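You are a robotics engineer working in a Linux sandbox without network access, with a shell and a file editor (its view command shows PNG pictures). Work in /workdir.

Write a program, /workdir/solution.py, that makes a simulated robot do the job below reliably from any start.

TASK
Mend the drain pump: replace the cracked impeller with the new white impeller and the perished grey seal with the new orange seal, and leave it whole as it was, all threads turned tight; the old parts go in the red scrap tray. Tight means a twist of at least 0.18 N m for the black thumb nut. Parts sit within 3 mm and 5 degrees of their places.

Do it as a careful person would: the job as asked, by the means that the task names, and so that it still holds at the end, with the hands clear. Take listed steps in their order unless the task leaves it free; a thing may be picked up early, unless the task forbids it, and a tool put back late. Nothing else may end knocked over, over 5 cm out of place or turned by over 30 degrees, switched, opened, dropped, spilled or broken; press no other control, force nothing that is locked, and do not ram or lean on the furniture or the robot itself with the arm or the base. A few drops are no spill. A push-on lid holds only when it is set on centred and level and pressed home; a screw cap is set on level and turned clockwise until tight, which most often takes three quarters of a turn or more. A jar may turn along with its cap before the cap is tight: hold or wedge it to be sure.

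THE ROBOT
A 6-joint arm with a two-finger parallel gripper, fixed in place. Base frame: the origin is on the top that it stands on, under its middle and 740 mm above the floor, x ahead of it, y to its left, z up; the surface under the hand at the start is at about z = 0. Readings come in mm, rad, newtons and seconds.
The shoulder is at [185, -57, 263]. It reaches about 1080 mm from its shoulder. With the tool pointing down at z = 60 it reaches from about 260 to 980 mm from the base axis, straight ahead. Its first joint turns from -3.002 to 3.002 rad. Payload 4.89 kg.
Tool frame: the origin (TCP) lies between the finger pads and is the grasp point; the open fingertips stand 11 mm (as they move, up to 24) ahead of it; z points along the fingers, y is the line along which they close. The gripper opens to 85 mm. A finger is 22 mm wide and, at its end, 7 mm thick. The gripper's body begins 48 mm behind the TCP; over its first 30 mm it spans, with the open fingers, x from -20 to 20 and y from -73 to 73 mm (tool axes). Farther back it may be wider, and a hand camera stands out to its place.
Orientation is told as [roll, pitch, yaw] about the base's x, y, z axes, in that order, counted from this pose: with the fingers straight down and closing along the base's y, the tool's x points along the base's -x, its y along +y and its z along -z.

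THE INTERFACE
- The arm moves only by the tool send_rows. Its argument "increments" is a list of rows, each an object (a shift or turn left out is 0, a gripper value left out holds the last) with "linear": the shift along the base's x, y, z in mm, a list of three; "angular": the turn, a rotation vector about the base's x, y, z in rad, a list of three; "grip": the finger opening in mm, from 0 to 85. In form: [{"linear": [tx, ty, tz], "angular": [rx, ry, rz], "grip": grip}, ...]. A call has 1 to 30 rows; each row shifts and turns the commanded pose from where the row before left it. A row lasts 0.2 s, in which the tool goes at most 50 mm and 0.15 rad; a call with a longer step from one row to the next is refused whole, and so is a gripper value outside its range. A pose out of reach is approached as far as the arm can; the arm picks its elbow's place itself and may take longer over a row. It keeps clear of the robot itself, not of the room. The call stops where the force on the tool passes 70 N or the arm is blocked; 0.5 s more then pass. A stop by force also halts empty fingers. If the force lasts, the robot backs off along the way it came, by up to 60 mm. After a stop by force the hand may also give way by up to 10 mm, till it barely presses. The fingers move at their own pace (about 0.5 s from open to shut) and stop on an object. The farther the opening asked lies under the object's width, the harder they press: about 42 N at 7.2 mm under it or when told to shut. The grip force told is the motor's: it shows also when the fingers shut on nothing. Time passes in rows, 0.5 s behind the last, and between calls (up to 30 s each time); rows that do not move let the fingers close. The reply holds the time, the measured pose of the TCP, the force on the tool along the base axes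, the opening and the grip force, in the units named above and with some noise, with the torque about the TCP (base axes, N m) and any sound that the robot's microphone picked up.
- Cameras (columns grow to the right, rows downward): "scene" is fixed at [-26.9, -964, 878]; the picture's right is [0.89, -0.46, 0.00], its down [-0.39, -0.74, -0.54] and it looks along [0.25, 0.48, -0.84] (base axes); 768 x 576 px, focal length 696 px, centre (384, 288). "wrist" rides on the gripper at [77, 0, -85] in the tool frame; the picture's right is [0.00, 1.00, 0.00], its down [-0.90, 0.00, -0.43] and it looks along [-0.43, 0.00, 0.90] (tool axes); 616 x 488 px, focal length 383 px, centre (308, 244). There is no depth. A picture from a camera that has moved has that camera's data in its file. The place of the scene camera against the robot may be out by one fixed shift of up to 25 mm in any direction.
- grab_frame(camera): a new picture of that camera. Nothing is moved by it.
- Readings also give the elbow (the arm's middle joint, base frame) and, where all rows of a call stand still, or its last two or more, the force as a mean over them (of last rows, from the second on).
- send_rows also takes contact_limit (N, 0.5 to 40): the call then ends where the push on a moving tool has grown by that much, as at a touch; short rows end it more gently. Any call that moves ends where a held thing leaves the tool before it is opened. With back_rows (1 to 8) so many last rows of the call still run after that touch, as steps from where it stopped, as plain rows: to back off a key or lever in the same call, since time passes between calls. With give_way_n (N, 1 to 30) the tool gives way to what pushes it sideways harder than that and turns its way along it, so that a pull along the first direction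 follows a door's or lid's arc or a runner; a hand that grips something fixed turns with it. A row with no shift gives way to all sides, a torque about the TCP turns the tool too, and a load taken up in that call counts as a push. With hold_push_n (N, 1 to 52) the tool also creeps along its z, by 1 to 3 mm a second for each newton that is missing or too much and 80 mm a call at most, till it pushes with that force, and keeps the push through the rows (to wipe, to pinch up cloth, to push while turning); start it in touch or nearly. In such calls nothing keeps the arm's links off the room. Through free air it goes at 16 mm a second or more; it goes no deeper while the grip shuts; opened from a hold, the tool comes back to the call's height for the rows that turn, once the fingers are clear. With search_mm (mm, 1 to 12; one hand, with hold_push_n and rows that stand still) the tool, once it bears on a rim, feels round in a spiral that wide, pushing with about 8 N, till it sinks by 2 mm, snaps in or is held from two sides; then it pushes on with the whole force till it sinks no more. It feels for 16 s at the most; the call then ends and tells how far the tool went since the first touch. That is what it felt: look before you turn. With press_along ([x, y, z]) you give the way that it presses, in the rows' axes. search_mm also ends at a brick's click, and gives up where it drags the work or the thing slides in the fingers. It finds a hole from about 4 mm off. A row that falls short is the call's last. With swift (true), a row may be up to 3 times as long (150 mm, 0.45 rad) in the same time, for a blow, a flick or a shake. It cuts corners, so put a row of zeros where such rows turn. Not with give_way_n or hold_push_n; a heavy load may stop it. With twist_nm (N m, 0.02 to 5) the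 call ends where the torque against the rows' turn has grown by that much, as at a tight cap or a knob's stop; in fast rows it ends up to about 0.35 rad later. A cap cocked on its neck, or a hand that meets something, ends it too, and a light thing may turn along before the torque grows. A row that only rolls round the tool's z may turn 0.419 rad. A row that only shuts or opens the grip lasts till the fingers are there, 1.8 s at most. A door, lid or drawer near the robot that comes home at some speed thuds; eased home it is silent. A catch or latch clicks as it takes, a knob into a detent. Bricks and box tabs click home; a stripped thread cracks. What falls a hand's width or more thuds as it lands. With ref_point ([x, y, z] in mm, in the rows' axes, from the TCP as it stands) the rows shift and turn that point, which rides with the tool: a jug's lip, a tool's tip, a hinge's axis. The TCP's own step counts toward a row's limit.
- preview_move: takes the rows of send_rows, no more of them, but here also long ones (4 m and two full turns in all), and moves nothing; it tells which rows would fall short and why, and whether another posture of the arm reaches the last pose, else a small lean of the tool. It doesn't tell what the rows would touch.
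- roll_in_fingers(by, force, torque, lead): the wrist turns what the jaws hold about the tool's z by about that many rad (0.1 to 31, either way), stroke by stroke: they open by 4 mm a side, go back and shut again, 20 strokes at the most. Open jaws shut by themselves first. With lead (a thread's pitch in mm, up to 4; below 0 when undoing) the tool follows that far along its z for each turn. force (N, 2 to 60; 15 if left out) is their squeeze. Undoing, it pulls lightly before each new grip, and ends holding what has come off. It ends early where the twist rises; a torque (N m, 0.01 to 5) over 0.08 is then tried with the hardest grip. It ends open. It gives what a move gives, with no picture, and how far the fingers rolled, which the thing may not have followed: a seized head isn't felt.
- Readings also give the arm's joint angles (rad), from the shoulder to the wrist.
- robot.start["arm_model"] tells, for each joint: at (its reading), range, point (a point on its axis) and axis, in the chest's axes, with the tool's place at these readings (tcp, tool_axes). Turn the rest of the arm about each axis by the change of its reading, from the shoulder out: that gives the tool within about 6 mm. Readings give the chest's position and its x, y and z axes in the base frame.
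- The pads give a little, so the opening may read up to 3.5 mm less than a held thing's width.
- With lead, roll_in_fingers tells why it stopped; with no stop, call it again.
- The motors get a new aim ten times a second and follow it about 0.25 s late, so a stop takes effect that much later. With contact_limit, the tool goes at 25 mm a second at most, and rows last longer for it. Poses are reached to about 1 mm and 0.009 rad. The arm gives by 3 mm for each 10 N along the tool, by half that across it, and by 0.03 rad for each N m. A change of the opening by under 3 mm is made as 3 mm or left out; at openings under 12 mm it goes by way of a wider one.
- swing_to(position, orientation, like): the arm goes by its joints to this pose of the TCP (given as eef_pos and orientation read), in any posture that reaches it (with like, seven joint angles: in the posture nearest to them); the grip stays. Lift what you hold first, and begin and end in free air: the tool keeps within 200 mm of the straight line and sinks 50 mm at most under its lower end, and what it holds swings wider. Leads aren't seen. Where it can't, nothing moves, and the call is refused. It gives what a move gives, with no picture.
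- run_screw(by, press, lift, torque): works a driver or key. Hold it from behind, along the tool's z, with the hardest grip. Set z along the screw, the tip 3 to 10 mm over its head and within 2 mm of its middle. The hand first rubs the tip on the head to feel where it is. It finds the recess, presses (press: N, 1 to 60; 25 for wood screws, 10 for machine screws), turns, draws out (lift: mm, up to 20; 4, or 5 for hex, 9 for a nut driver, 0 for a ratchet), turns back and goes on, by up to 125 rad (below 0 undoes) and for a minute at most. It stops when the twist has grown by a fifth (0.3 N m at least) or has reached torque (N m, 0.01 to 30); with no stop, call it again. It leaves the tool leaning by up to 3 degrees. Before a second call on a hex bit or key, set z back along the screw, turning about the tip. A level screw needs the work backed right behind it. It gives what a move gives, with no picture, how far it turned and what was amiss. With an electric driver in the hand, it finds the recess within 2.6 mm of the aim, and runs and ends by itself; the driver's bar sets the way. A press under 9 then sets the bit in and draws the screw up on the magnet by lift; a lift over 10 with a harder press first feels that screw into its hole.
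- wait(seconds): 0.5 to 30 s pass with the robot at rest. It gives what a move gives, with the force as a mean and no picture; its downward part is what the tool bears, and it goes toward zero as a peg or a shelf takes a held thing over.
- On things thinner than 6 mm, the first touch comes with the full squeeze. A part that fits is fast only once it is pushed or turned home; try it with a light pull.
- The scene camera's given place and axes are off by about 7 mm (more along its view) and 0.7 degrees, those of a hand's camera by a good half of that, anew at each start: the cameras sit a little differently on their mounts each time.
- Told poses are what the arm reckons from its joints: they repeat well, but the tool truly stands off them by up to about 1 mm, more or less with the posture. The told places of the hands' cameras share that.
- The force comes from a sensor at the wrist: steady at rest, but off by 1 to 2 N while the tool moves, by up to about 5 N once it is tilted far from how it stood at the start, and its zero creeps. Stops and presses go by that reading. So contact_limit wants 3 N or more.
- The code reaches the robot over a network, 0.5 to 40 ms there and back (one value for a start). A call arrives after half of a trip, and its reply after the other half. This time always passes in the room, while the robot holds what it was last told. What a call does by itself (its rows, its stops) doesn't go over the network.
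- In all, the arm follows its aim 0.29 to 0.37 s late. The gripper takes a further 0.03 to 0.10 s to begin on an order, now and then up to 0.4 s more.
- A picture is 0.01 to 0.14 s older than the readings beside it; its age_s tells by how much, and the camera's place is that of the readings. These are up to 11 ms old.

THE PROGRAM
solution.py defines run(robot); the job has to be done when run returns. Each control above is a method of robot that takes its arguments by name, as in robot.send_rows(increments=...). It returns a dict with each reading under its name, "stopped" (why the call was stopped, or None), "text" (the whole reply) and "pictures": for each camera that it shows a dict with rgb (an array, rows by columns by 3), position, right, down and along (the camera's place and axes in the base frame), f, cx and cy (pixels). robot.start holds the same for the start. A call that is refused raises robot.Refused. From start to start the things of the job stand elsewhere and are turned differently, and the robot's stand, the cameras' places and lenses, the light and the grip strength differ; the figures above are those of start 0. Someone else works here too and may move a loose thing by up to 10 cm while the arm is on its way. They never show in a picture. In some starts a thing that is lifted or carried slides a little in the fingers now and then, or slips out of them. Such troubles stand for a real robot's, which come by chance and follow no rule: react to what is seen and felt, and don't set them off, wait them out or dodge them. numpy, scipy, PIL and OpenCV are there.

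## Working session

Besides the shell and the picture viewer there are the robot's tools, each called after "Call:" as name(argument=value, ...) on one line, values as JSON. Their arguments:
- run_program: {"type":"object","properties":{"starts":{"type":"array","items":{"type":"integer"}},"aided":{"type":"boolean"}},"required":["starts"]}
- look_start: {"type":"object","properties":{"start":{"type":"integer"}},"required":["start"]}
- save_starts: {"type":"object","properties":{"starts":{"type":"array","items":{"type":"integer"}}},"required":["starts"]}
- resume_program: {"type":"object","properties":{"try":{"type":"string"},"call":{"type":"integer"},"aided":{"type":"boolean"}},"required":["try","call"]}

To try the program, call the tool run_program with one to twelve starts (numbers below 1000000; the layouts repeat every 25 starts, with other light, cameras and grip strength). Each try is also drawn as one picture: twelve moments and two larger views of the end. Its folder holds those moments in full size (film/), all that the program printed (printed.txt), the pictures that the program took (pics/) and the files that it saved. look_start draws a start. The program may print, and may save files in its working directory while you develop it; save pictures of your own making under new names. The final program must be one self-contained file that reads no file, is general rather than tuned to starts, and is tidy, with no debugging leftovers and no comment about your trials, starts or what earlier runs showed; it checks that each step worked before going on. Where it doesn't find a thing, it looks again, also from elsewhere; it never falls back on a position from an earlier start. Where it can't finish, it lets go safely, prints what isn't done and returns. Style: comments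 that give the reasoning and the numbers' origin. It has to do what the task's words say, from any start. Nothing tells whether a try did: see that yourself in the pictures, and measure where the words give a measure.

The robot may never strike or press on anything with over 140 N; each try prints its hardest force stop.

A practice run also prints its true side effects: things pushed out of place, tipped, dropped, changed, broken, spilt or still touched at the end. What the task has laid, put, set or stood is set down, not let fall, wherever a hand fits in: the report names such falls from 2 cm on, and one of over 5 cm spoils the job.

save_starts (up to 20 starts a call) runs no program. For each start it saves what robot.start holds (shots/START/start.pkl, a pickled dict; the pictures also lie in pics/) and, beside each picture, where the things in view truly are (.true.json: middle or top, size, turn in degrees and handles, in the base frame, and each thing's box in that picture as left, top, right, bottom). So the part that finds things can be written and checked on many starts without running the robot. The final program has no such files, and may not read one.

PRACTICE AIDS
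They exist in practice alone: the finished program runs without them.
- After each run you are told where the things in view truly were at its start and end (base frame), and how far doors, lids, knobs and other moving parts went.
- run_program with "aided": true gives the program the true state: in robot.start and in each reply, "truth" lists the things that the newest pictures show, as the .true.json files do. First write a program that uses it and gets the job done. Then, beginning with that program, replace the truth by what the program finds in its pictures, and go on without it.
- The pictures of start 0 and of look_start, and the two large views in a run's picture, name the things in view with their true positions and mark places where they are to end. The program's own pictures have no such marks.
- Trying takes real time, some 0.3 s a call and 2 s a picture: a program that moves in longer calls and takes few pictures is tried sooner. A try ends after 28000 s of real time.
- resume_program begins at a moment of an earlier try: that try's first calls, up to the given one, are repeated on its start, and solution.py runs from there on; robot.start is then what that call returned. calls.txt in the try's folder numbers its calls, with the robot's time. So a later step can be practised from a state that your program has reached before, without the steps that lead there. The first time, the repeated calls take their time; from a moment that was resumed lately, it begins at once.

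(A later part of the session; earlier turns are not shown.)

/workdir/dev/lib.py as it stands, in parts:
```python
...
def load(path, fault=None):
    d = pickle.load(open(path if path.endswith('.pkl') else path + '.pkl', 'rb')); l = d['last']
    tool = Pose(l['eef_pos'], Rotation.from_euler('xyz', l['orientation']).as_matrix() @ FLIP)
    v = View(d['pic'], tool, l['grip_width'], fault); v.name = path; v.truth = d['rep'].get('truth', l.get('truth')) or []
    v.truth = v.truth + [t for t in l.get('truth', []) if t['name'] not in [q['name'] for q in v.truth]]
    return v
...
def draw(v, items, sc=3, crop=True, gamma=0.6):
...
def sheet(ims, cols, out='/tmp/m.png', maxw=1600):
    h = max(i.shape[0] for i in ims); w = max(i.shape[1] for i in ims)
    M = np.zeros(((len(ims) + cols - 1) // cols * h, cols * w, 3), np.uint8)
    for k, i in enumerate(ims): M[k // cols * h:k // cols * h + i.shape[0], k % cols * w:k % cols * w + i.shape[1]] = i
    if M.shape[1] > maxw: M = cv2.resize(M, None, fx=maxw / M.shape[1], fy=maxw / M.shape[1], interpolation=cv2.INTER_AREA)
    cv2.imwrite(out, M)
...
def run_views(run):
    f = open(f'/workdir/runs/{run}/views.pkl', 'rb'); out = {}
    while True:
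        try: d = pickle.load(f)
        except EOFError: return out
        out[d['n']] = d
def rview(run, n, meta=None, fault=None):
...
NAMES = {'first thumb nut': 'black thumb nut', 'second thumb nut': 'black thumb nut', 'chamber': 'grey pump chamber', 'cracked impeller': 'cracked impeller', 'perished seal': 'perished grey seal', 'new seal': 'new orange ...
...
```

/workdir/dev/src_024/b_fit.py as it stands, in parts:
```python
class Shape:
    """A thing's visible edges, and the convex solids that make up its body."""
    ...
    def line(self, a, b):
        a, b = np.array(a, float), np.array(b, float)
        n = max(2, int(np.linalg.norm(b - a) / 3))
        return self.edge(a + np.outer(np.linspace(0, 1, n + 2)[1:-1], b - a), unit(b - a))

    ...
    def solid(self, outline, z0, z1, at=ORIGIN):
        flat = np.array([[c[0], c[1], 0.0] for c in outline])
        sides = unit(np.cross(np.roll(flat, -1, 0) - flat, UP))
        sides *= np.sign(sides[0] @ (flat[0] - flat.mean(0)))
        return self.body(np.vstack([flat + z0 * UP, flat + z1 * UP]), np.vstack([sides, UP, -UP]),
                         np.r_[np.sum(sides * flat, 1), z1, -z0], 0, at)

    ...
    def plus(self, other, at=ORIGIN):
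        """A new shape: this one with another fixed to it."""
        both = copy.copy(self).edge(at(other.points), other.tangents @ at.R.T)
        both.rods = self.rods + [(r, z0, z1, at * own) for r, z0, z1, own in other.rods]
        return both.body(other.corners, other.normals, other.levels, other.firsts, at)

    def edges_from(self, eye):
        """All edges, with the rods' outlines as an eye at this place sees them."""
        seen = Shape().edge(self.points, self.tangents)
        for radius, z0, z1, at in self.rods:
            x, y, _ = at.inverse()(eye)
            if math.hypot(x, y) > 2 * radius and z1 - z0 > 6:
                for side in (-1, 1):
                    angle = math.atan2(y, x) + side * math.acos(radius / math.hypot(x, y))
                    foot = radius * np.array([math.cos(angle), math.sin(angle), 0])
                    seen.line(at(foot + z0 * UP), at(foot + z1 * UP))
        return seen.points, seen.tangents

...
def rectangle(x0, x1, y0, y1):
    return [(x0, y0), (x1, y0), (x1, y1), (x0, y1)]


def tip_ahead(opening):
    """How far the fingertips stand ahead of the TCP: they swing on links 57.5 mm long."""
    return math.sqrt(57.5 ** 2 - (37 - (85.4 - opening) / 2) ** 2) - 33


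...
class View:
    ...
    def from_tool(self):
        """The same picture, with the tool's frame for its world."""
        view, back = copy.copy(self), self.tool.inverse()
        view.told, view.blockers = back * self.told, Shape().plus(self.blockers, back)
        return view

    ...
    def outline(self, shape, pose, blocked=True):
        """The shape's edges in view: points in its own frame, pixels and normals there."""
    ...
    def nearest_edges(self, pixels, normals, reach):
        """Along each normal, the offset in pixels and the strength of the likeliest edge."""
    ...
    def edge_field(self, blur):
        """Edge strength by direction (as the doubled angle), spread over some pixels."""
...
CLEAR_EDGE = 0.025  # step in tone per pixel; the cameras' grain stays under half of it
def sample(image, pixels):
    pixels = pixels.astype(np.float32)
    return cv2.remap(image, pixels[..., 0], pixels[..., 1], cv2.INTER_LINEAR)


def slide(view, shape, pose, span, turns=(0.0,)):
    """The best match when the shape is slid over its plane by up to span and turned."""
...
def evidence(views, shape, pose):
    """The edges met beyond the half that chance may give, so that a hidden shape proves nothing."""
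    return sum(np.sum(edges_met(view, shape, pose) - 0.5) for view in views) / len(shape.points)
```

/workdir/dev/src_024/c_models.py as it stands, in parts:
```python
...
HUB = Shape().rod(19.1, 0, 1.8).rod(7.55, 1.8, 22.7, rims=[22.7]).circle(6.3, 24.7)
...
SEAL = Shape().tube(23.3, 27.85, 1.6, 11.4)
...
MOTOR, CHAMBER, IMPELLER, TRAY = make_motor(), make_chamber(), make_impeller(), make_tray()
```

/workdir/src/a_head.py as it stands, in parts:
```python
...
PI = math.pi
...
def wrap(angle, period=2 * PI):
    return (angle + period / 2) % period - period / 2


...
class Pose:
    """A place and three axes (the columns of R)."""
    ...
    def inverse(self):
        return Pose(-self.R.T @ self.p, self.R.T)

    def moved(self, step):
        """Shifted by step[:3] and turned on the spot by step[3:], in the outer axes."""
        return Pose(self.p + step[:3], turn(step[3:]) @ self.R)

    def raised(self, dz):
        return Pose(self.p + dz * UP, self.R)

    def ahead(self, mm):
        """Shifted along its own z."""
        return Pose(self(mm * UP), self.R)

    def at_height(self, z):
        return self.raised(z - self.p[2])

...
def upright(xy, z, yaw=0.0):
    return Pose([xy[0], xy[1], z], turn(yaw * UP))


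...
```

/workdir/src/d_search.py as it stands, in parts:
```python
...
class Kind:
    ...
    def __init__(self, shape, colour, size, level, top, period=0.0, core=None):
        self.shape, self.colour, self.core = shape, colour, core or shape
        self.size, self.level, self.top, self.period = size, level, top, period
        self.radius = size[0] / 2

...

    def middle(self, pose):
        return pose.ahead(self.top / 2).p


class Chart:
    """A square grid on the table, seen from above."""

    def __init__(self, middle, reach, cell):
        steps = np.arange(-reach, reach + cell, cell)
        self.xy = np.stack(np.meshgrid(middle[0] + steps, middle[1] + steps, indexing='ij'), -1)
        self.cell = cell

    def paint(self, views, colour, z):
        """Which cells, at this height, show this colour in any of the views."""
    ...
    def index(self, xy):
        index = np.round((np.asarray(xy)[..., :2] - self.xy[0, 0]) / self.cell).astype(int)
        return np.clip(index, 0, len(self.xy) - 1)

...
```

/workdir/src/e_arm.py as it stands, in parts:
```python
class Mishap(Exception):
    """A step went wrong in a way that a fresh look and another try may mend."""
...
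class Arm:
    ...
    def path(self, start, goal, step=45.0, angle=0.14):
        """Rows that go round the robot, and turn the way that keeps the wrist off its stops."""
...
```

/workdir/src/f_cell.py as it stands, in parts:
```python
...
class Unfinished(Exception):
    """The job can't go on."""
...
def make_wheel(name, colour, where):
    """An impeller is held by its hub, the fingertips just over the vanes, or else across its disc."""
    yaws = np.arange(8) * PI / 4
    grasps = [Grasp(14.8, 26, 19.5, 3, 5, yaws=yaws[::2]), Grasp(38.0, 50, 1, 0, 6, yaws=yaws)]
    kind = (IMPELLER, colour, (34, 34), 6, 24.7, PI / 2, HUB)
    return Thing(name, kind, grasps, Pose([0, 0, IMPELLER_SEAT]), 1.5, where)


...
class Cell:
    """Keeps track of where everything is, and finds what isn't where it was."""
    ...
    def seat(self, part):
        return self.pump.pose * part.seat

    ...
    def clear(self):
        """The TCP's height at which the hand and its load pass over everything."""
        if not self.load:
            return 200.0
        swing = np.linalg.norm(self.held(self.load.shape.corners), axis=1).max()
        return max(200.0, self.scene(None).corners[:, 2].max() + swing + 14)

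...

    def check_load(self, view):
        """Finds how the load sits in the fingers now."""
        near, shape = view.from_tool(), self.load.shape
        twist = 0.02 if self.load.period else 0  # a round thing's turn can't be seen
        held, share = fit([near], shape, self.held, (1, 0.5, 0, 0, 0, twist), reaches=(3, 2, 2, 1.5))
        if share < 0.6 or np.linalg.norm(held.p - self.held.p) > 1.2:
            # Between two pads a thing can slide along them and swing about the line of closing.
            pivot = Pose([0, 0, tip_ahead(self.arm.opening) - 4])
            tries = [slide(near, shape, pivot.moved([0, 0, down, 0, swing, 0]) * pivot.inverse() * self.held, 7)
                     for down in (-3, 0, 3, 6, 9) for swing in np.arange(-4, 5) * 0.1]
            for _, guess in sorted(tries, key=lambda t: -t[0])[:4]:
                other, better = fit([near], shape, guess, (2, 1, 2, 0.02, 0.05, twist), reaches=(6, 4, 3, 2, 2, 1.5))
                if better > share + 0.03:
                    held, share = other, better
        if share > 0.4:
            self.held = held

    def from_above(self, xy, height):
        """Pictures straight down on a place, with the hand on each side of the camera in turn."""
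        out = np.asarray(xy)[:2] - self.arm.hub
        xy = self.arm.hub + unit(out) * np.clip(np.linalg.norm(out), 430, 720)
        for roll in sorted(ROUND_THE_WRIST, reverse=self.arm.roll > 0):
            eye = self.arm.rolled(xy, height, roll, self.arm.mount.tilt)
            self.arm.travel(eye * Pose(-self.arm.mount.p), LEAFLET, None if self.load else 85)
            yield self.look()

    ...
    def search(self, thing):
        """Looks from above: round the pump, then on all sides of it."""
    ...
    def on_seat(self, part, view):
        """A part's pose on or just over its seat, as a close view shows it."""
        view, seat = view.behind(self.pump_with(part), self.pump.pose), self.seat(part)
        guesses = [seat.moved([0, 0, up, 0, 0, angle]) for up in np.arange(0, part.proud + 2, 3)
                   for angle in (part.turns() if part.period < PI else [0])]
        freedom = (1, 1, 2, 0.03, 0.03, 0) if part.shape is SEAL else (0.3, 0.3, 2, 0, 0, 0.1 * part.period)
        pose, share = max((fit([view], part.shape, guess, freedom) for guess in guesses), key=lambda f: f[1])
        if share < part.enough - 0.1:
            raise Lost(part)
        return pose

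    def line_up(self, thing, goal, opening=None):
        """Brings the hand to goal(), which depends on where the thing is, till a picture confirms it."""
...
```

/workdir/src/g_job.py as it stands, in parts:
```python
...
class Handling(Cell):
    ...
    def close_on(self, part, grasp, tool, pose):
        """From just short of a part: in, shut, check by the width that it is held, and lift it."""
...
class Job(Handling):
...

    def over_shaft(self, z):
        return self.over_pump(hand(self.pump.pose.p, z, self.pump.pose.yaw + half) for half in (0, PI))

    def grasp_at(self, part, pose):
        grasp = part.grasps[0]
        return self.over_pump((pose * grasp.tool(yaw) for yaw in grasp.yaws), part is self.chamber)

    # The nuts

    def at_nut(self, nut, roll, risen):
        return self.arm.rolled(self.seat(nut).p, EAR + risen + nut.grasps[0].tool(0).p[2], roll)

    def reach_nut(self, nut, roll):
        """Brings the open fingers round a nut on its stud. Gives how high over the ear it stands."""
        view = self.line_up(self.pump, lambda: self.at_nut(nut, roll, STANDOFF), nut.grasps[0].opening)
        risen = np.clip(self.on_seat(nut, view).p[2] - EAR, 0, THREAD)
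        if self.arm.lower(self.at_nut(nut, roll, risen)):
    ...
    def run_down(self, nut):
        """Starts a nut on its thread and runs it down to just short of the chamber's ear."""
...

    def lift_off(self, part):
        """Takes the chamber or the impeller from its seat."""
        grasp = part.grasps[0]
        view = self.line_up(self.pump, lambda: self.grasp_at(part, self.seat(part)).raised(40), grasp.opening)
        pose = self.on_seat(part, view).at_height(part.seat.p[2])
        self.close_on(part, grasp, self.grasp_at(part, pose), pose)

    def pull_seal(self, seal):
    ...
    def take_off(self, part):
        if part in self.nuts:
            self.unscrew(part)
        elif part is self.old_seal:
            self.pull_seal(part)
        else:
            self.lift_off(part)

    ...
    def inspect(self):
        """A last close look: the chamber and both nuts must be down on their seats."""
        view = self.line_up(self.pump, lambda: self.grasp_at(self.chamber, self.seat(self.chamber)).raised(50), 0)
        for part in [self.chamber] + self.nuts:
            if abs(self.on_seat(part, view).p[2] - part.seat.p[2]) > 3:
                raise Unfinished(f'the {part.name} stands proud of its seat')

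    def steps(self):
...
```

```bash
cd /workdir
for d in runs/025_start*; do echo $d $(grep -c "'heard': 'snap" $d/log.txt) $(grep -o "'heard': '[^']*'" $d/log.txt | sort | uniq -c | tr '\n' ' '); done
python3 - <<'EOF'
def sub(p, a, b):
    s=open(p).read()
    assert s.count(a)==1, (p,a,s.count(a))
    open(p,'w').write(s.replace(a,b))
d='src/d_search.py'
sub(d,'''    def middle(self, pose):
        return pose.ahead(self.top / 2).p
''','''    def middle(self, pose):
        return pose.ahead(self.top / 2).p

    def turned_in(self, view, pose):
        """From its core's pose, the thing's pose and share of edges met, at up to 45 degrees about its axis.

        Most edges are round and fit at any turn, and a vane's two sides look alike, so every turn is tried.
        """
        most = min(self.period / 2, PI / 4)
        poses = (pose * upright((0, 0), 0, angle) for angle in np.arange(-most, most + 1e-9, 0.5 / self.radius))
        pose = max(poses, key=lambda p: evidence([view], self.shape, p))
        return fit([view], self.shape, pose, (0.3, 0.3, 0, 0, 0, 0.03 * most), reaches=(2, 2, 1.5))
''')
f='src/f_cell.py'
s=open(f).read()
a=s.index("    def check_load(self, view):"); b=s.index("    def from_above(self, xy, height):")
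s=s[:a]+'''    def check_load(self, view):
        """Finds how the load sits now. It can slide along the pads, swing between them and roll on them."""
        near, core = view.from_tool(), self.load.core
        held, share = fit([near], core, self.held, (1, 0.5, 0, 0, 0, 0), reaches=(3, 2, 2, 1.5))
        if share < 0.7 or np.linalg.norm(held.p - self.held.p) > 1.2:
            pivot = Pose([0, 0, tip_ahead(self.arm.opening) - 4])
            tries = [slide(near, core, pivot.moved([0, 0, down, 0, swing, 0]) * pivot.inverse() * self.held, 7)
                     for down in (-3, 0, 3, 6, 9) for swing in np.arange(-4, 5) * 0.1]
            for _, guess in sorted(tries, key=lambda t: -t[0])[:4]:
                other, better = fit([near], core, guess, (2, 1, 2, 0.02, 0.05, 0), reaches=(6, 4, 3, 2, 2, 1.5))
                if better > share + 0.03:
                    held, share = other, better
        held, share = self.load.turned_in(near, held)
        if share > 0.4:
            self.held = held

'''+s[b:]
a=s.index("        guesses = [seat.moved([0, 0, up"); b=s.index("        if share < part.enough - 0.1:")
s=s[:a]+'''        freedom = (1, 1, 2, 0.03, 0.03, 0) if part.shape is SEAL else (0.3, 0.3, 2, 0, 0, 0)
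        fits = [fit([view], part.core, seat.raised(up), freedom) for up in np.arange(0, part.proud + 2, 3)]
        pose, share = part.turned_in(view, max(fits, key=lambda f: f[1])[0])
'''+s[b:]
open(f,'w').write(s)
EOF
cat > dev/t20.py <<'EOF'
# in-hand check, replayed on saved pictures
exec(open('/workdir/dev/lib.py').read())
import time, types
cv2.setNumThreads(1)
def cell():
    c=Cell.__new__(Cell); keep=globals()['Arm']; globals()['Arm']=lambda r: types.SimpleNamespace(opening=0)
    c.__init__(None); globals()['Arm']=keep; return c
_fit=fit; LOG=[]
def fit(*a,**k):
    r=_fit(*a,**k); LOG.append(r[1]); return r
for d in sorted(glob.glob('/workdir/runs/'+sys.argv[1])):
    run=os.path.basename(d); meta=run_views(run); c=cell(); last=None
    for n in sorted(meta):
        m=meta[n]
        if not m['load']: last=None; continue
        if len(sys.argv)>2 and not any(w in m['load'] for w in sys.argv[2].split(',')): continue
        v=rview(run,n,meta); c.load=[p for p in c.parts if p.name==m['load']][0]; c.arm.opening=m['opening']
        if last!=m['load']: c.held=Pose(*m['held'])
        last=m['load']; before=c.held; LOG.clear(); t=time.process_time(); c.check_load(v); t=time.process_time()-t
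        w=v.tool*c.held; rel=before.inverse()*c.held
        tr=[q for q in v.truth if q['name']==NAMES[m['load']]]
        err=''
        if tr and c.load.period: err='yawerr %.1f'%math.degrees(wrap(w.yaw-math.radians(tr[0]['yaw']),c.load.period))+' tilt %.1f/%s'%(math.degrees(w.tilt),tr[0].get('tilt'))
        print(run,n,m['load'][:12].ljust(12),'d',c.held.p-before.p,'spin %5.1f tilt %4.1f'%(math.degrees(rel.yaw),math.degrees(rel.tilt)),np.array(LOG),'%.1fs'%t,err,flush=True)
EOF
python3 dev/t20.py '025*' chamber,impeller > /tmp/a.txt & python3 dev/t20.py '022*' chamber,impeller > /tmp/b.txt; wait; cat /tmp/a.txt | cut -c5-
```

```text
runs/025_start25 1 1 'heard': 'pop' 1 'heard': 'snap'
runs/025_start26 1 1 'heard': 'pop' 1 'heard': 'snap'
runs/025_start27 1 1 'heard': 'pop' 1 'heard': 'snap'
runs/025_start28 1 1 'heard': 'pop' 1 'heard': 'snap'
runs/025_start29 1 1 'heard': 'pop' 1 'heard': 'snap'
runs/025_start30 1 1 'heard': 'pop' 1 'heard': 'snap'
runs/025_start31 1 1 'heard': 'pop' 1 'heard': 'snap'
runs/025_start37 1 1 'heard': 'pop' 1 'heard': 'snap'
runs/025_start39 1 1 'heard': 'pop' 1 'heard': 'snap'
runs/025_start40 1 1 'heard': 'pop' 1 'heard': 'snap'
runs/025_start43 1 1 'heard': 'pop' 1 'heard': 'snap'
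runs/025_start47 1 1 'heard': 'pop' 1 'heard': 'snap'
start25 145 chamber      d [ 0.06 -0.31  0.  ] spin  -0.0 tilt  0.0 [0.94 0.89] 0.2s 
start25 179 chamber      d [0.35 0.04 0.  ] spin  -0.1 tilt  0.0 [0.92 0.9 ] 0.2s 
start25 197 cracked impe d [-0.16  0.18  0.  ] spin  -0.3 tilt  0.0 [0.85 0.87] 0.0s 
start25 203 cracked impe d [0.41 0.09 0.  ] spin   0.0 tilt  0.0 [0.87 0.87] 0.0s 
start25 335 new impeller d [ 0.25 -0.22  0.  ] spin   0.3 tilt  0.0 [0.8  0.84] 0.0s 
start25 340 new impeller d [-0.07  0.32  0.  ] spin  -0.1 tilt  0.0 [0.82 0.85] 0.0s 
start25 372 chamber      d [ 0.02 -0.23  0.  ] spin   0.1 tilt  0.0 [0.87 0.88] 0.2s 
start25 377 chamber      d [ 1.71  0.46 -0.01] spin  -3.8 tilt  2.4 [0.53 0.66 0.96 0.96 0.95 0.95] 0.5s 
start25 384 chamber      d [-0.24 -0.11  0.  ] spin  -4.8 tilt  0.0 [0.94 0.92] 0.2s 
start25 392 chamber      d [ 0.21  0.52 -1.06] spin  -3.7 tilt  0.6 [0.68 0.92 0.92 0.92 0.6  0.93] 0.5s 
start25 400 chamber      d [ 2.32 -0.26 -0.28] spin  -1.5 tilt  2.3 [0.51 0.65 0.93 0.93 0.58 0.92] 0.5s 
start26 149 chamber      d [ 0.07 -0.25  0.  ] spin  -0.2 tilt  0.0 [0.91 0.9 ] 0.2s 
start26 162 chamber      d [ 0.01 -0.05  0.  ] spin   0.0 tilt  0.0 [0.95 0.94] 0.2s 
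start26 180 cracked impe d [ 0.19 -0.07  0.  ] spin  -0.6 tilt  0.0 [0.86 0.88] 0.0s 
start26 186 cracked impe d [0.11 0.11 0.  ] spin  -0.0 tilt  0.0 [0.81 0.84] 0.0s 
start26 287 new impeller d [-0.27 -0.11  0.  ] spin   0.6 tilt  0.0 [0.86 0.81] 0.0s 
start26 292 new impeller d [ 0.21 -0.07  0.  ] spin  -1.1 tilt  0.0 [0.83 0.84] 0.0s 
start26 322 chamber      d [-0.06 -0.14  0.  ] spin  -0.2 tilt  0.0 [0.89 0.91] 0.2s 
start26 327 chamber      d [-0.34 -0.12  0.  ] spin   0.0 tilt  0.0 [0.86 0.85] 0.2s 
start27 140 chamber      d [0.01 0.02 0.  ] spin  -0.1 tilt  0.0 [0.96 0.94] 0.2s 
start27 146 chamber      d [ 0.05 -0.02  0.  ] spin  -0.1 tilt  0.0 [0.95 0.91] 0.2s 
start27 164 cracked impe d [-0.39 -0.03  0.  ] spin  -0.2 tilt  0.0 [0.74 0.8 ] 0.0s 
start27 170 cracked impe d [0.19 0.22 0.  ] spin  -0.1 tilt  0.0 [0.71 0.77] 0.0s 
start27 272 new impeller d [ 0.29 -0.26  0.  ] spin   0.3 tilt  0.0 [0.83 0.84] 0.0s 
start27 277 new impeller d [-0.28  0.33  0.  ] spin  -0.3 tilt  0.0 [0.86 0.92] 0.0s 
start27 307 chamber      d [0.08 0.09 0.  ] spin   0.1 tilt  0.0 [0.87 0.88] 0.2s 
start27 312 chamber      d [-0.11 -0.14  0.  ] spin  -0.0 tilt  0.0 [0.83 0.88] 0.2s 
start28 157 chamber      d [ 0.54 -0.21  0.  ] spin  -0.1 tilt  0.0 [0.91 0.87] 0.2s 
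start28 163 chamber      d [-0.75 -0.04  0.  ] spin  -0.1 tilt  0.0 [0.89 0.94] 0.2s 
start28 181 cracked impe d [ 0.01 -0.28  0.  ] spin  -0.1 tilt  0.0 [0.84 0.87] 0.0s 
start28 187 cracked impe d [-0.25  0.15  0.  ] spin  -0.5 tilt  0.0 [0.79 0.81] 0.0s 
start28 289 new impeller d [0.36 0.04 0.  ] spin   0.2 tilt  0.0 [0.79 0.81] 0.0s 
start28 294 new impeller d [ 0.06 -0.29  0.  ] spin  -0.7 tilt  0.0 [0.78 0.78] 0.0s 
start28 301 new impeller d [-0.54  0.4   0.  ] spin   0.4 tilt  0.0 [0.77 0.8 ] 0.0s 
start28 331 chamber      d [0.46 0.22 0.  ] spin  -0.0 tilt  0.0 [0.88 0.88] 0.2s 
start28 336 chamber      d [-0.12 -0.14  0.  ] spin   0.1 tilt  0.0 [0.95 0.93] 0.2s 
start29 157 chamber      d [0.25 0.05 0.  ] spin  -0.1 tilt  0.0 [0.91 0.86] 0.2s 
start29 163 chamber      d [-0.06 -0.02  0.  ] spin  -0.1 tilt  0.0 [0.95 0.9 ] 0.2s 
start29 181 cracked impe d [-0.08  0.    0.  ] spin -13.7 tilt  0.0 [0.79 0.71] 0.0s 
start29 187 cracked impe d [0.18 0.26 0.  ] spin  13.2 tilt  0.0 [0.82 0.8 ] 0.0s 
start29 291 new impeller d [0.13 0.23 0.  ] spin  -0.4 tilt  0.0 [0.79 0.83] 0.0s 
start29 296 new impeller d [ 0.15 -0.18  0.  ] spin   0.3 tilt  0.0 [0.8  0.79] 0.0s 
start29 303 new impeller d [-0.23  0.13  0.  ] spin  -0.8 tilt  0.0 [0.8  0.77] 0.0s 
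start29 333 chamber      d [-0.05 -0.11  0.  ] spin   0.1 tilt  0.0 [0.86 0.87] 0.2s 
start29 338 chamber      d [-0.02  0.07  0.  ] spin   0.0 tilt  0.0 [0.83 0.86] 0.2s 
start30 142 chamber      d [-0.07  0.14  0.  ] spin  -0.1 tilt  0.0 [0.93 0.88] 0.2s 
start30 148 chamber      d [-0.12  0.06  0.  ] spin   0.1 tilt  0.0 [0.94 0.96] 0.2s 
start30 166 cracked impe d [-0.43  0.12  0.  ] spin  -0.5 tilt  0.0 [0.76 0.81] 0.0s 
start30 172 cracked impe d [-0.2   0.02  0.  ] spin  -0.0 tilt  0.0 [0.76 0.78] 0.0s 
start30 274 new impeller d [-0.14  0.09  0.  ] spin  -0.2 tilt  0.0 [0.77 0.79] 0.0s 
start30 279 new impeller d [ 0.41  0.41 -1.  ] spin   0.6 tilt  0.3 [0.69 0.77 0.75 0.76 0.75 0.79] 0.2s 
start30 286 new impeller d [ 0.15 -0.39  0.  ] spin  -0.7 tilt  0.0 [0.76 0.79] 0.0s 
start30 318 chamber      d [0.15 0.03 0.  ] spin   0.1 tilt  0.0 [0.87 0.91] 0.2s 
start30 323 chamber      d [-0.27  0.3   0.  ] spin   0.0 tilt  0.0 [0.87 0.92] 0.2s 
start31 149 chamber      d [ 0.16 -0.22  0.  ] spin   0.0 tilt  0.0 [0.9  0.88] 0.2s 
start31 155 chamber      d [-0.36 -0.14  0.  ] spin  -0.1 tilt  0.0 [0.88 0.9 ] 0.2s 
start31 173 cracked impe d [-0.78 -0.06  0.  ] spin   0.2 tilt  0.0 [0.75 0.75] 0.0s 
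start31 179 cracked impe d [ 0.44 -0.18  0.  ] spin  -0.6 tilt  0.0 [0.74 0.75] 0.0s 
start31 295 new impeller d [-0.95 -0.05  2.49] spin   0.3 tilt  1.7 [0.68 0.74 0.72 0.74 0.72 0.72] 0.2s 
start31 300 new impeller d [ 1.85 -0.02 -3.35] spin  -0.2 tilt  1.4 [0.49 0.75 0.75 0.74 0.74 0.73] 0.2s 
start31 307 new impeller d [-0.18 -0.21  0.  ] spin  -7.5 tilt  0.0 [0.72 0.72] 0.0s 
start31 337 chamber      d [0.03 0.15 0.  ] spin  -0.1 tilt  0.0 [0.86 0.86] 0.2s 
start31 342 chamber      d [-0.16 -0.48  0.  ] spin   0.0 tilt  0.0 [0.89 0.95] 0.2s 
start31 350 chamber      d [-0.12  0.15  0.  ] spin   0.0 tilt  0.0 [0.88 0.92] 0.2s 
start37 150 chamber      d [ 0.39 -0.01  0.  ] spin  -0.0 tilt  0.0 [0.86 0.87] 0.2s 
start37 156 chamber      d [0.1  0.26 0.  ] spin  -0.1 tilt  0.0 [0.84 0.88] 0.2s 
start37 174 cracked impe d [ 0.1  -0.07  0.  ] spin   0.3 tilt  0.0 [0.82 0.85] 0.0s 
start37 180 cracked impe d [ 0.26 -0.12  0.  ] spin  -7.4 tilt  0.0 [0.84 0.79] 0.0s 
start37 283 new impeller d [-0.09  0.06  0.  ] spin  -0.3 tilt  0.0 [0.83 0.85] 0.0s 
start37 288 new impeller d [-0.13 -0.47  0.  ] spin  -0.0 tilt  0.0 [0.84 0.86] 0.0s 
start37 295 new impeller d [-0.08  0.22  0.  ] spin   0.0 tilt  0.0 [0.85 0.89] 0.0s 
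start37 326 chamber      d [0.03 0.09 0.  ] spin   0.3 tilt  0.0 [0.87 0.87] 0.2s 
start37 331 chamber      d [ 0.22 -0.44  0.  ] spin   0.0 tilt  0.0 [0.9  0.91] 0.2s 
start39 149 chamber      d [-0.1   0.11  0.  ] spin   0.2 tilt  0.0 [0.87 0.87] 0.2s 
start39 155 chamber      d [0.36 0.49 0.  ] spin   0.1 tilt  0.0 [0.77 0.84] 0.2s 
start39 173 cracked impe d [0.03 0.08 0.  ] spin  -0.5 tilt  0.0 [0.91 0.89] 0.0s 
start39 179 cracked impe d [0.11 0.13 0.  ] spin  -0.2 tilt  0.0 [0.83 0.81] 0.0s 
start39 295 new impeller d [-0.04  0.27  0.  ] spin   0.1 tilt  0.1 [0.91 0.94] 0.0s 
start39 301 new impeller d [-0.26  0.06  0.  ] spin  -0.0 tilt  0.2 [0.89 0.91] 0.0s 
start39 321 new impeller d [0.43 0.27 0.  ] spin  -0.3 tilt  0.0 [0.8  0.83] 0.0s 
start39 326 new impeller d [ 0.08 -0.19  0.  ] spin  -4.6 tilt  0.0 [0.79 0.73] 0.0s 
start39 356 chamber      d [-0.21  0.6   0.  ] spin   0.1 tilt  0.0 [0.89 0.91] 0.2s 
start39 361 chamber      d [-1.67 -0.53 -0.24] spin  -1.7 tilt  2.1 [0.57 0.88 0.88 0.88 0.36 0.94] 0.5s 
start39 368 chamber      d [-0.03  0.03  0.  ] spin  -0.0 tilt  0.0 [0.82 0.87] 0.2s 
start40 152 chamber      d [-0.08  0.1   0.  ] spin   0.1 tilt  0.0 [0.93 0.93] 0.2s 
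start40 172 chamber      d [-0.45 -0.01  0.  ] spin  -0.0 tilt  0.0 [0.91 0.94] 0.2s 
start40 190 cracked impe d [-0.04 -0.09  0.  ] spin  -0.4 tilt  0.0 [0.79 0.83] 0.0s 
start40 196 cracked impe d [ 0.46 -0.01  0.  ] spin  -0.4 tilt  0.0 [0.71 0.74] 0.0s 
start40 302 new impeller d [-0.25  0.06  0.  ] spin   0.5 tilt  0.0 [0.79 0.8 ] 0.0s 
start40 307 new impeller d [0.56 0.08 0.  ] spin  -0.5 tilt  0.1 [0.79 0.81] 0.0s 
start40 338 chamber      d [-0.22 -0.05  0.  ] spin  -0.2 tilt  0.0 [0.86 0.9 ] 0.2s 
start40 343 chamber      d [-0.1  -0.04  0.  ] spin  -0.0 tilt  0.0 [0.87 0.92] 0.2s 
start43 141 chamber      d [-0.27  0.24  0.  ] spin  -0.0 tilt  0.0 [0.89 0.86] 0.2s 
start43 155 chamber      d [-0.04 -0.03  0.  ] spin   0.0 tilt  0.0 [0.86 0.89] 0.2s 
start43 173 cracked impe d [-0.08 -0.33  0.  ] spin   0.4 tilt  0.0 [0.84 0.86] 0.0s 
start43 179 cracked impe d [0.03 0.28 0.  ] spin  -0.9 tilt  0.0 [0.74 0.79] 0.0s 
start43 282 new impeller d [0.26 0.09 0.  ] spin   0.2 tilt  0.0 [0.8  0.85] 0.0s 
start43 287 new impeller d [-0.32 -0.03  0.  ] spin -12.8 tilt  0.0 [0.72 0.8 ] 0.0s 
start43 318 chamber      d [0.15 0.01 0.  ] spin  -0.2 tilt  0.0 [0.84 0.86] 0.2s 
start43 323 chamber      d [-0.47  0.21  0.  ] spin   0.0 tilt  0.0 [0.89 0.89] 0.2s 
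start43 331 chamber      d [-0.15 -0.04  0.  ] spin  -0.1 tilt  0.0 [0.91 0.95] 0.2s 
start47 155 chamber      d [ 0.13 -0.07  0.  ] spin   0.0 tilt  0.0 [0.89 0.91] 0.2s 
start47 161 chamber      d [-0.1  0.1  0. ] spin   0.1 tilt  0.0 [0.85 0.91] 0.2s 
start47 179 cracked impe d [-0.07  0.18  0.  ] spin  -0.7 tilt  0.0 [0.87 0.88] 0.0s 
start47 185 cracked impe d [-0.12 -0.1   0.  ] spin  -0.1 tilt  0.0 [0.89 0.9 ] 0.0s 
start47 286 new impeller d [-0.08  0.05  0.  ] spin   0.3 tilt  0.0 [0.93 0.9 ] 0.0s 
start47 291 new impeller d [ 0.32 -0.22  0.  ] spin  -7.1 tilt  0.0 [0.75 0.75] 0.0s 
start47 298 new impeller d [0.21 0.28 0.  ] spin   6.8 tilt  0.0 [0.81 0.76] 0.0s 
start47 328 chamber      d [0.6  0.14 0.  ] spin   0.2 tilt  0.0 [0.83 0.89] 0.2s 
start47 333 chamber      d [-0.47  0.02  0.  ] spin   0.0 tilt  0.0 [0.84 0.91] 0.2s 
```

```bash
cd /workdir; cat > dev/t19.py <<'EOF'
exec(open('/workdir/dev/lib.py').read())
ims=[]; K=make_wheel('a',is_pale,'loose')
for s,n in ((29,181),(29,187),(31,295),(31,307),(37,180),(39,326),(43,287),(47,291)):
    run='025_start%d'%s; meta=run_views(run)
    v=rview(run,n,meta).from_tool(); held=Pose(*meta[n]['held'])
    held,_=fit([v],HUB,held,(1,0.5,0,0,0,0),reaches=(3,2,2,1.5)); held,_=K.turned_in(v,held)
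    ims.append(draw(v,[(IMPELLER,held)],4,gamma=1))
sheet(ims,4,maxw=1900)
EOF
python3 dev/t19.py; grep -v chamber /tmp/b.txt | awk '{print $1,$2,$3,$(NF-2)}' | awk '$4>1.5||$4<-1.5'; grep chamber /tmp/b.txt | awk '{print $(NF-2)}' | tr '\n' ' '
```

```text
022_start19 172 cracked -11.0
022_start19 277 new 7.3
022_start24 284 new 7.1
022_start9 284 new 8.4
-0.5 -0.1 0.2 0.2 0.1 -0.0 -0.4 -0.1 -0.1 0.5 -0.2 -0.0 0.3 0.6 -0.1 0.1 0.2 0.2 -0.2 0.2 -0.0 -0.3 0.2 -0.1 0.5 0.3 0.2 0.1 0.2 0.4 0.6 0.1 -0.3 0.4 -0.1 -0.3 0.4 -0.1 0.4 -0.0 0.4 0.1 0.2 0.0 -0.5 0.0 -0.1 -0.2 0.4 0.4 0.0 
```

View /tmp/m.png

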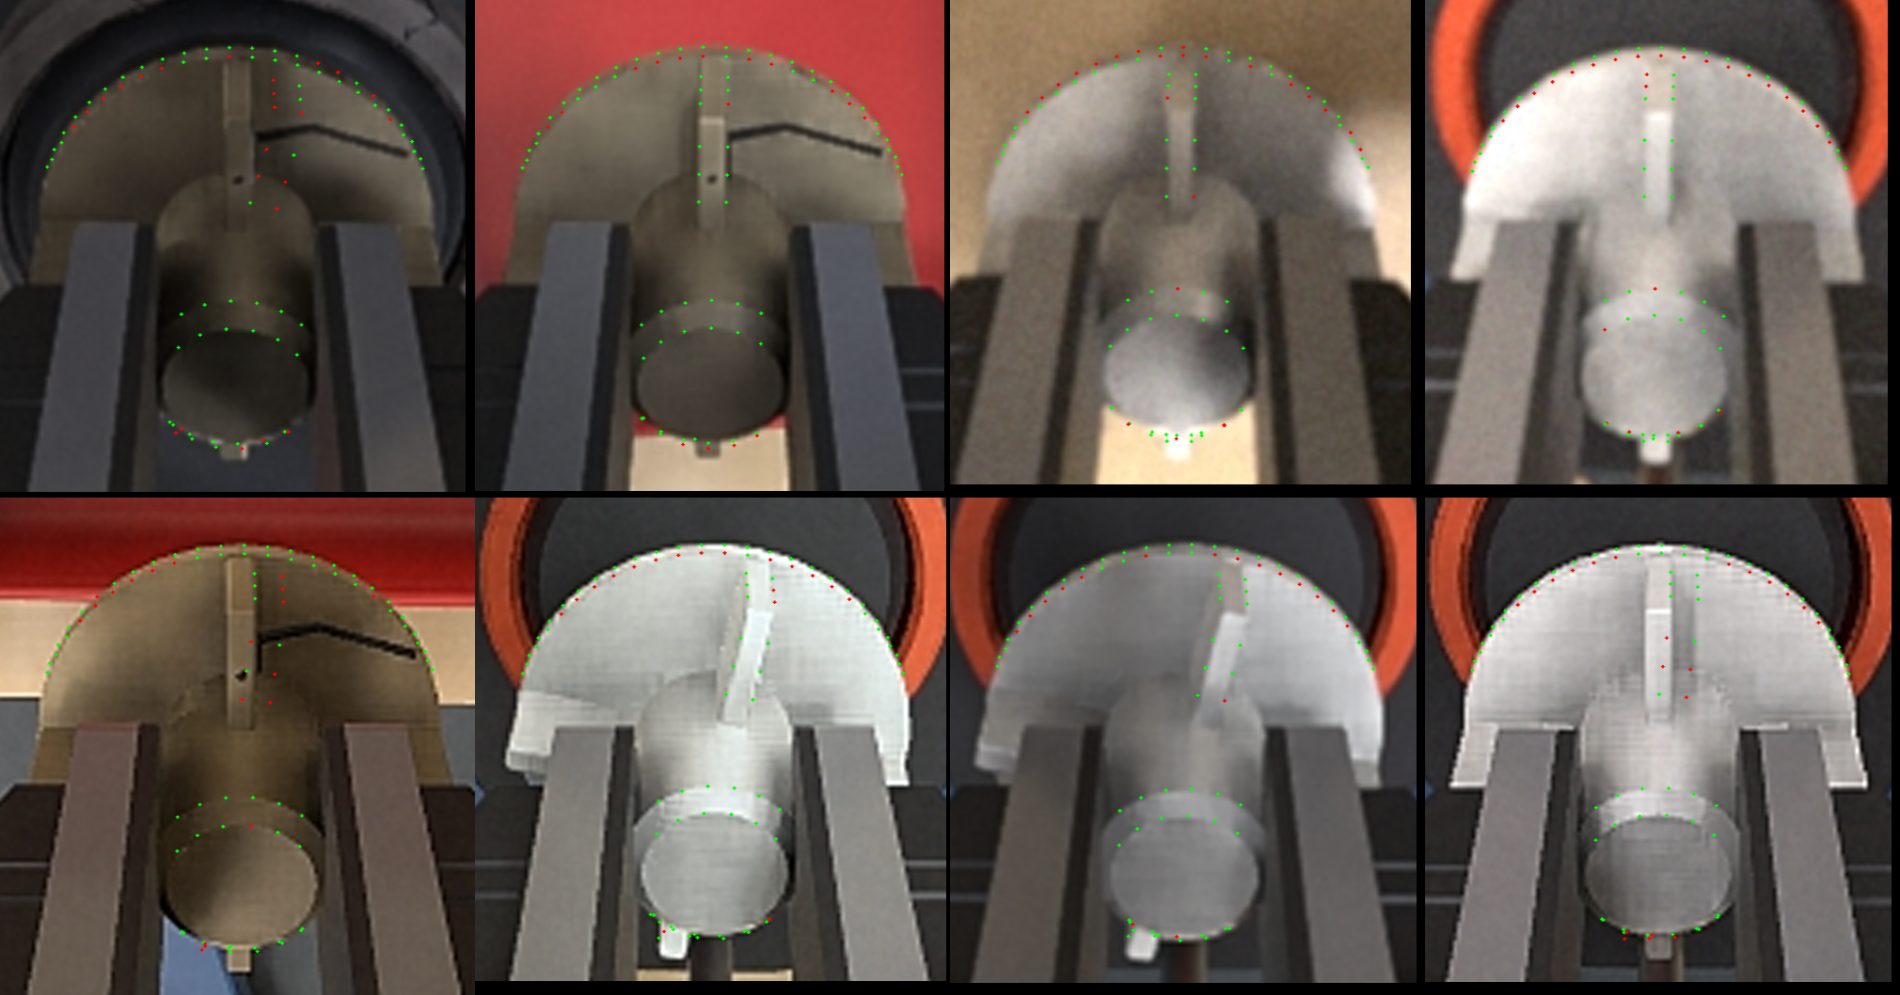

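```bash
cd /workdir; cat > dev/t21.py <<'EOF'
# collect impeller/chamber views (in hand, on the seat) with true yaw
exec(open('/workdir/dev/lib.py').read())
import re, types
cv2.setNumThreads(1)
def cell():
    c=Cell.__new__(Cell); keep=globals()['Arm']; globals()['Arm']=lambda r: types.SimpleNamespace(opening=0)
    c.__init__(None); globals()['Arm']=keep; return c
out=[]
END={39:109,43:60,28:-109,37:14,25:-76,26:18,27:-59,29:-159,30:25,31:-43,40:96,47:134}
for d in sorted(glob.glob('/workdir/runs/02[1235]_*')):
    run=os.path.basename(d); meta=run_views(run); c=cell(); log=open(d+'/log.txt').read().splitlines()
    seats={}
    for i,l in enumerate(log):
        m=re.search(r'> on_seat (new impeller|cracked impeller)',l)
        if m:
            q=re.search(r'fit \(View\) Shape <(\S+) (\S+) (\S+) y(\S+)',log[i+1])
            seats[int(l.split()[0])]=(m.group(1),upright((float(q[1]),float(q[2])),float(q[3]),float(q[4])))
    for n in sorted(meta):
        m=meta[n]
        if m['load'] and 'impeller' in m['load']:
            name=m['load']; v=rview(run,n,meta); near=v.from_tool(); held=Pose(*m['held'])
            pose,sh=fit([near],HUB,held,(1,0.5,0,0,0,0),reaches=(3,2,2,1.5)); pose=v.tool*pose; kind='hand'
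        elif n in seats:
            name,seat=seats[n]; v=rview(run,n,meta); kind='seat'
            pose,sh=max((fit([v],HUB,seat.raised(u),(0.3,0.3,2,0,0,0)) for u in (0,3)),key=lambda f:f[1])
        else: continue
        tr=[q for q in v.truth if q['name']==NAMES[name]]
        if tr: yaw=math.radians(tr[0]['yaw'])
        elif run.startswith('025') and name=='new impeller' and (kind=='seat' or (run[-2:],n) in (('39',326),('43',287))): yaw=math.radians(END[int(run[-2:])])
        elif run.startswith('025'): yaw=pose.yaw
        else: continue
        if pose.tilt>0.15 or sh<0.6: continue
        out.append((run,n,kind,name,pose.p,pose.R,yaw))
pickle.dump(out,open('/tmp/imp.pkl','wb')); print(len(out))
EOF
python3 dev/t21.py
cat > dev/t22.py <<'EOF'
exec(open('/workdir/dev/lib.py').read())
cv2.setNumThreads(1)
def marks(shape, core):
    m=copy.copy(shape); k=len(core.points); p,t=shape.points[k:],shape.tangents[k:]
    m.points=np.vstack([p-t,p,p+t]); m.tangents=np.vstack([t,t,t]); m.rods=shape.rods[len(core.rods):]; return m
def imp2():
    shape, vane = HUB, Shape().solid(rectangle(7, 18.7, -1.2, 1.2), 2, 12.4)
    for y in (-1.2, 1.2):
        vane.line([7.5, y, 12.4], [18.7, y, 12.4]).line([18.7, y, 2.6], [18.7, y, 12.4])
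    vane.line([18.7,-.2,12.4],[18.7,.2,12.4])
    for k in range(4): shape = shape.plus(vane, upright((0, 0), 0, k * PI / 2))
    return shape
M=marks(IMPELLER,HUB); M2=marks(imp2(),HUB)
def s_ev(v,p): return evidence([v],M,p)
def s_ev2(v,p): return evidence([v],M2,p)
def s_soft(M):
    def f(v,p):
        _,px,nm=v.outline(M,p)
        if not len(px): return 0
        o,s=v.nearest_edges(px,nm,2); return np.sum(np.exp(-o**2)*s/(s+CLEAR_EDGE)-0.15)
    return f
def s_field(M):
    def f(v,p):
        _,px,nm=v.outline(M,p)
        if not len(px): return 0
        seen=sample(v.edge_field(0.1),px[None])[0]; nx,ny=nm.T
        return np.sum(seen[:,0]*(nx*nx-ny*ny)+seen[:,1]*2*nx*ny)
    return f
S=dict(ev=s_ev,ev2=s_ev2,soft=s_soft(M),soft2=s_soft(M2),field=s_field(M),field2=s_field(M2))
res={}; metas={}
for run,n,kind,name,p,R,yaw in pickle.load(open('/tmp/imp.pkl','rb')):
    metas.setdefault(run,None); metas[run]=metas[run] or run_views(run)
    v=rview(run,n,metas[run]); pose=Pose(p,R); errs=[]
    for k,f in S.items():
        b=max((pose*upright((0,0),0,a) for a in np.arange(-PI/4,PI/4,0.02)),key=lambda q:f(v,q))
        e=math.degrees(wrap(b.yaw-yaw,PI/2)); res.setdefault((kind,k),[]).append(e); errs.append(e)
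    if max(map(abs,errs))>3: print(run,n,kind,name,np.array(errs),flush=True)
for k,e in sorted(res.items()): e=np.abs(e); print(k,len(e),'med %.2f'%np.median(e),'>2:',(e>2).sum(),'>3:',(e>3).sum())
EOF
python3 dev/t22.py
```

```text
250
('hand', 'ev') 171 med 0.31 >2: 0 >3: 0
('hand', 'ev2') 171 med 0.31 >2: 0 >3: 0
('hand', 'field') 171 med 0.31 >2: 0 >3: 0
('hand', 'field2') 171 med 0.31 >2: 0 >3: 0
('hand', 'soft') 171 med 0.31 >2: 0 >3: 0
('hand', 'soft2') 171 med 0.31 >2: 0 >3: 0
('seat', 'ev') 79 med 0.38 >2: 0 >3: 0
('seat', 'ev2') 79 med 0.38 >2: 0 >3: 0
('seat', 'field') 79 med 0.47 >2: 0 >3: 0
('seat', 'field2') 79 med 0.40 >2: 0 >3: 0
('seat', 'soft') 79 med 0.31 >2: 0 >3: 0
('seat', 'soft2') 79 med 0.31 >2: 0 >3: 0
```

```bash
cd /workdir
python3 - <<'EOF'
def sub(p, a, b):
    s=open(p).read()
    assert s.count(a)==1, (p,a,s.count(a))
    open(p,'w').write(s.replace(a,b))
sub('src/a_head.py' if 'def edges_from' in open('src/a_head.py').read() else 'src/b_fit.py','''    def edges_from(self, eye):
''','''    def beyond(self, core):
        """A new shape with only the edges that were added to this core, at thrice as many points."""
        rest, first = copy.copy(self), len(core.points)
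        rest.points = np.vstack([self.points[first:] + along * self.tangents[first:] for along in (-1, 0, 1)])
        rest.tangents, rest.rods = np.tile(self.tangents[first:], (3, 1)), self.rods[len(core.rods):]
        return rest

    def edges_from(self, eye):
''')
d='src/d_search.py'
sub(d,'''        Most edges are round and fit at any turn, and a vane's two sides look alike, so every turn is tried.
        """
        most = min(self.period / 2, PI / 4)
''','''        The core's edges fit at any turn, so each turn is tried with the other edges alone.
        """
        most, marks = min(self.period / 2, PI / 4), self.shape.beyond(self.core)
''')
sub(d,'evidence([view], self.shape, p))\n        return fit','evidence([view], marks, p))\n        return fit')
g='src/g_job.py'
sub(g,'''    def lift_off(self, part):
        """Takes the chamber or the impeller from its seat."""
        grasp = part.grasps[0]
        view = self.line_up(self.pump, lambda: self.grasp_at(part, self.seat(part)).raised(40), grasp.opening)
        pose = self.on_seat(part, view).at_height(part.seat.p[2])
        self.close_on(part, grasp, self.grasp_at(part, pose), pose)
''','''    def lift_off(self, part):
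        """Takes the chamber or the impeller from its seat."""
        pose = self.on_seat(part, self.view_of(part))
        pose = pose.at_height(part.seat.p[2] + np.clip(pose.p[2] - part.seat.p[2], 0, part.proud))
        self.close_on(part, part.grasps[0], self.grasp_at(part, pose), pose)
''')
sub(g,'''    # The nuts
''','''    def view_of(self, part):
        """A close picture of the chamber or the impeller on the pump."""
        return self.line_up(self.pump, lambda: self.grasp_at(part, self.seat(part)).raised(40), part.grasps[0].opening)

    def askew(self, part, pose):
        """Whether a part on the pump is turned from its place by over 3.5 degrees, of the 5 allowed."""
        return part.period > 0 and abs(wrap(pose.yaw - self.pump.pose.yaw, part.period)) > math.radians(3.5)

    # The nuts
''')
sub(g,'''        if part in self.nuts:
            self.run_down(part)
        elif part is not self.chamber:''','''        # A part may roll in the fingers at the last, and the chamber also sinks with its ears beside the studs.
        if part.period and self.askew(part, self.on_seat(part, self.view_of(part))):
            self.lift_off(part)
            raise Mishap(f'the {part.name} went on askew')
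        if part in self.nuts:
            self.run_down(part)
        elif part is not self.chamber:''')
sub(g,'''        view = self.line_up(self.pump, lambda: self.grasp_at(self.chamber, self.seat(self.chamber)).raised(50), 0)
        for part in [self.chamber] + self.nuts:
            if abs(self.on_seat(part, view).p[2] - part.seat.p[2]) > 3:
                raise Unfinished(f'the {part.name} stands proud of its seat')
''','''        view = self.view_of(self.chamber)
        for part in [self.chamber] + self.nuts:
            pose = self.on_seat(part, view)
            if abs(pose.p[2] - part.seat.p[2]) > 3 or self.askew(part, pose):
                raise Unfinished(f"the {part.name} doesn't sit as it should")
''')
EOF
cat > dev/t23.py <<'EOF'
# on_seat replayed on saved pictures
exec(open('/workdir/dev/lib.py').read())
import re, types
cv2.setNumThreads(1)
def cell():
    c=Cell.__new__(Cell); keep=globals()['Arm']; globals()['Arm']=lambda r: types.SimpleNamespace(opening=0)
    c.__init__(None); globals()['Arm']=keep; return c
_fit=fit; LOG=[]
def fit(*a,**k):
    r=_fit(*a,**k); LOG.append(r[1]); return r
res={}
for d in sorted(glob.glob('/workdir/runs/'+sys.argv[1])):
    run=os.path.basename(d); meta=run_views(run); c=cell(); log=open(d+'/log.txt').read().splitlines()
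    P={p.name:p for p in c.parts}
    for i,l in enumerate(log):
        m=re.search(r'> record (.*) (pump|hand|loose|tray)',l)
        if m: P[m[1]].where=m[2]
        m=re.search(r'> on_seat (.*) View',l)
        if not m: continue
        part=P[m[1]]; n=int(l.split()[0])
        q=re.search(r'fit \(View\) Shape <(\S+) (\S+) (\S+) y(\S+)',log[i+1])
        c.pump.pose=upright((float(q[1]),float(q[2])),float(q[3]),float(q[4]))*part.seat.inverse()
        old=next(x for x in log[i+1:] if 'on_seat' in x); oz=re.search(r'<\S+ \S+ (\S+) y',old)
        try: pose=c.on_seat(part,rview(run,n,meta))
        except Lost: print(run,n,part.name,'LOST',LOG[-1]); continue
        e=math.degrees(wrap(pose.yaw-c.pump.pose.yaw,part.period or 7)); dz=pose.p[2]-float(oz[1]) if oz else 0
        res.setdefault(part.name,[]).append(LOG[-1])
        if abs(e)>1.5 or abs(dz)>0.6: print(run,n,part.name,'yaw %.1f dz %.1f share %.2f'%(e,dz,LOG[-1]))
for k,v in res.items(): print(k,len(v),np.sort(v)[:4])
EOF
python3 dev/t23.py '02[235]*' > /tmp/a.txt & python3 dev/t20.py '02[25]*' > /tmp/b.txt; wait; cat /tmp/a.txt; python3 - <<'EOF'
import re
for l in open('/tmp/b.txt'):
    m=re.search(r'd \[(.*?)\] spin +(\S+) tilt +(\S+) \[(.*)\]',l); d=list(map(float,m[1].split())); sh=list(map(float,m[4].split()))
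    if max(map(abs,d))>1 or abs(float(m[2]))>1.5 or sh[-1]<0.62 or float(m[3])>0.8: print(l.strip())
EOF
wc -l /tmp/b.txt
```

```text
0 /tmp/b.txtTraceback (most recent call last):
  File "/workdir/dev/t23.py", line 24, in <module>
    try: pose=c.on_seat(part,rview(run,n,meta))
              ~~~~~~~~~^^^^^^^^^^^^^^^^^^^^^^^^
  File "src", line 1319, in on_seat
  File "src", line 553, in turned_in
  File "src", line 553, in <lambda>
  File "src", line 399, in evidence
  File "src", line 399, in <genexpr>
  File "src", line 386, in edges_met
  File "src", line 271, in outline
    return umr_maximum(a, axis, None, out, keepdims, initial, where)
ValueError: zero-size array to reduction operation maximum which has no identity
Traceback (most recent call last):
  File "/workdir/dev/t20.py", line 19, in <module>
    last=m['load']; before=c.held; LOG.clear(); t=time.process_time(); c.check_load(v); t=time.process_time()-t
                                                                       ~~~~~~~~~~~~^^^
  File "src", line 1142, in check_load
  File "src", line 553, in turned_in
  File "src", line 553, in <lambda>
  File "src", line 399, in evidence
  File "src", line 399, in <genexpr>
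  File "src", line 386, in edges_met
  File "src", line 271, in outline
ValueError: zero-size array to reduction operation maximum which has no identity
```

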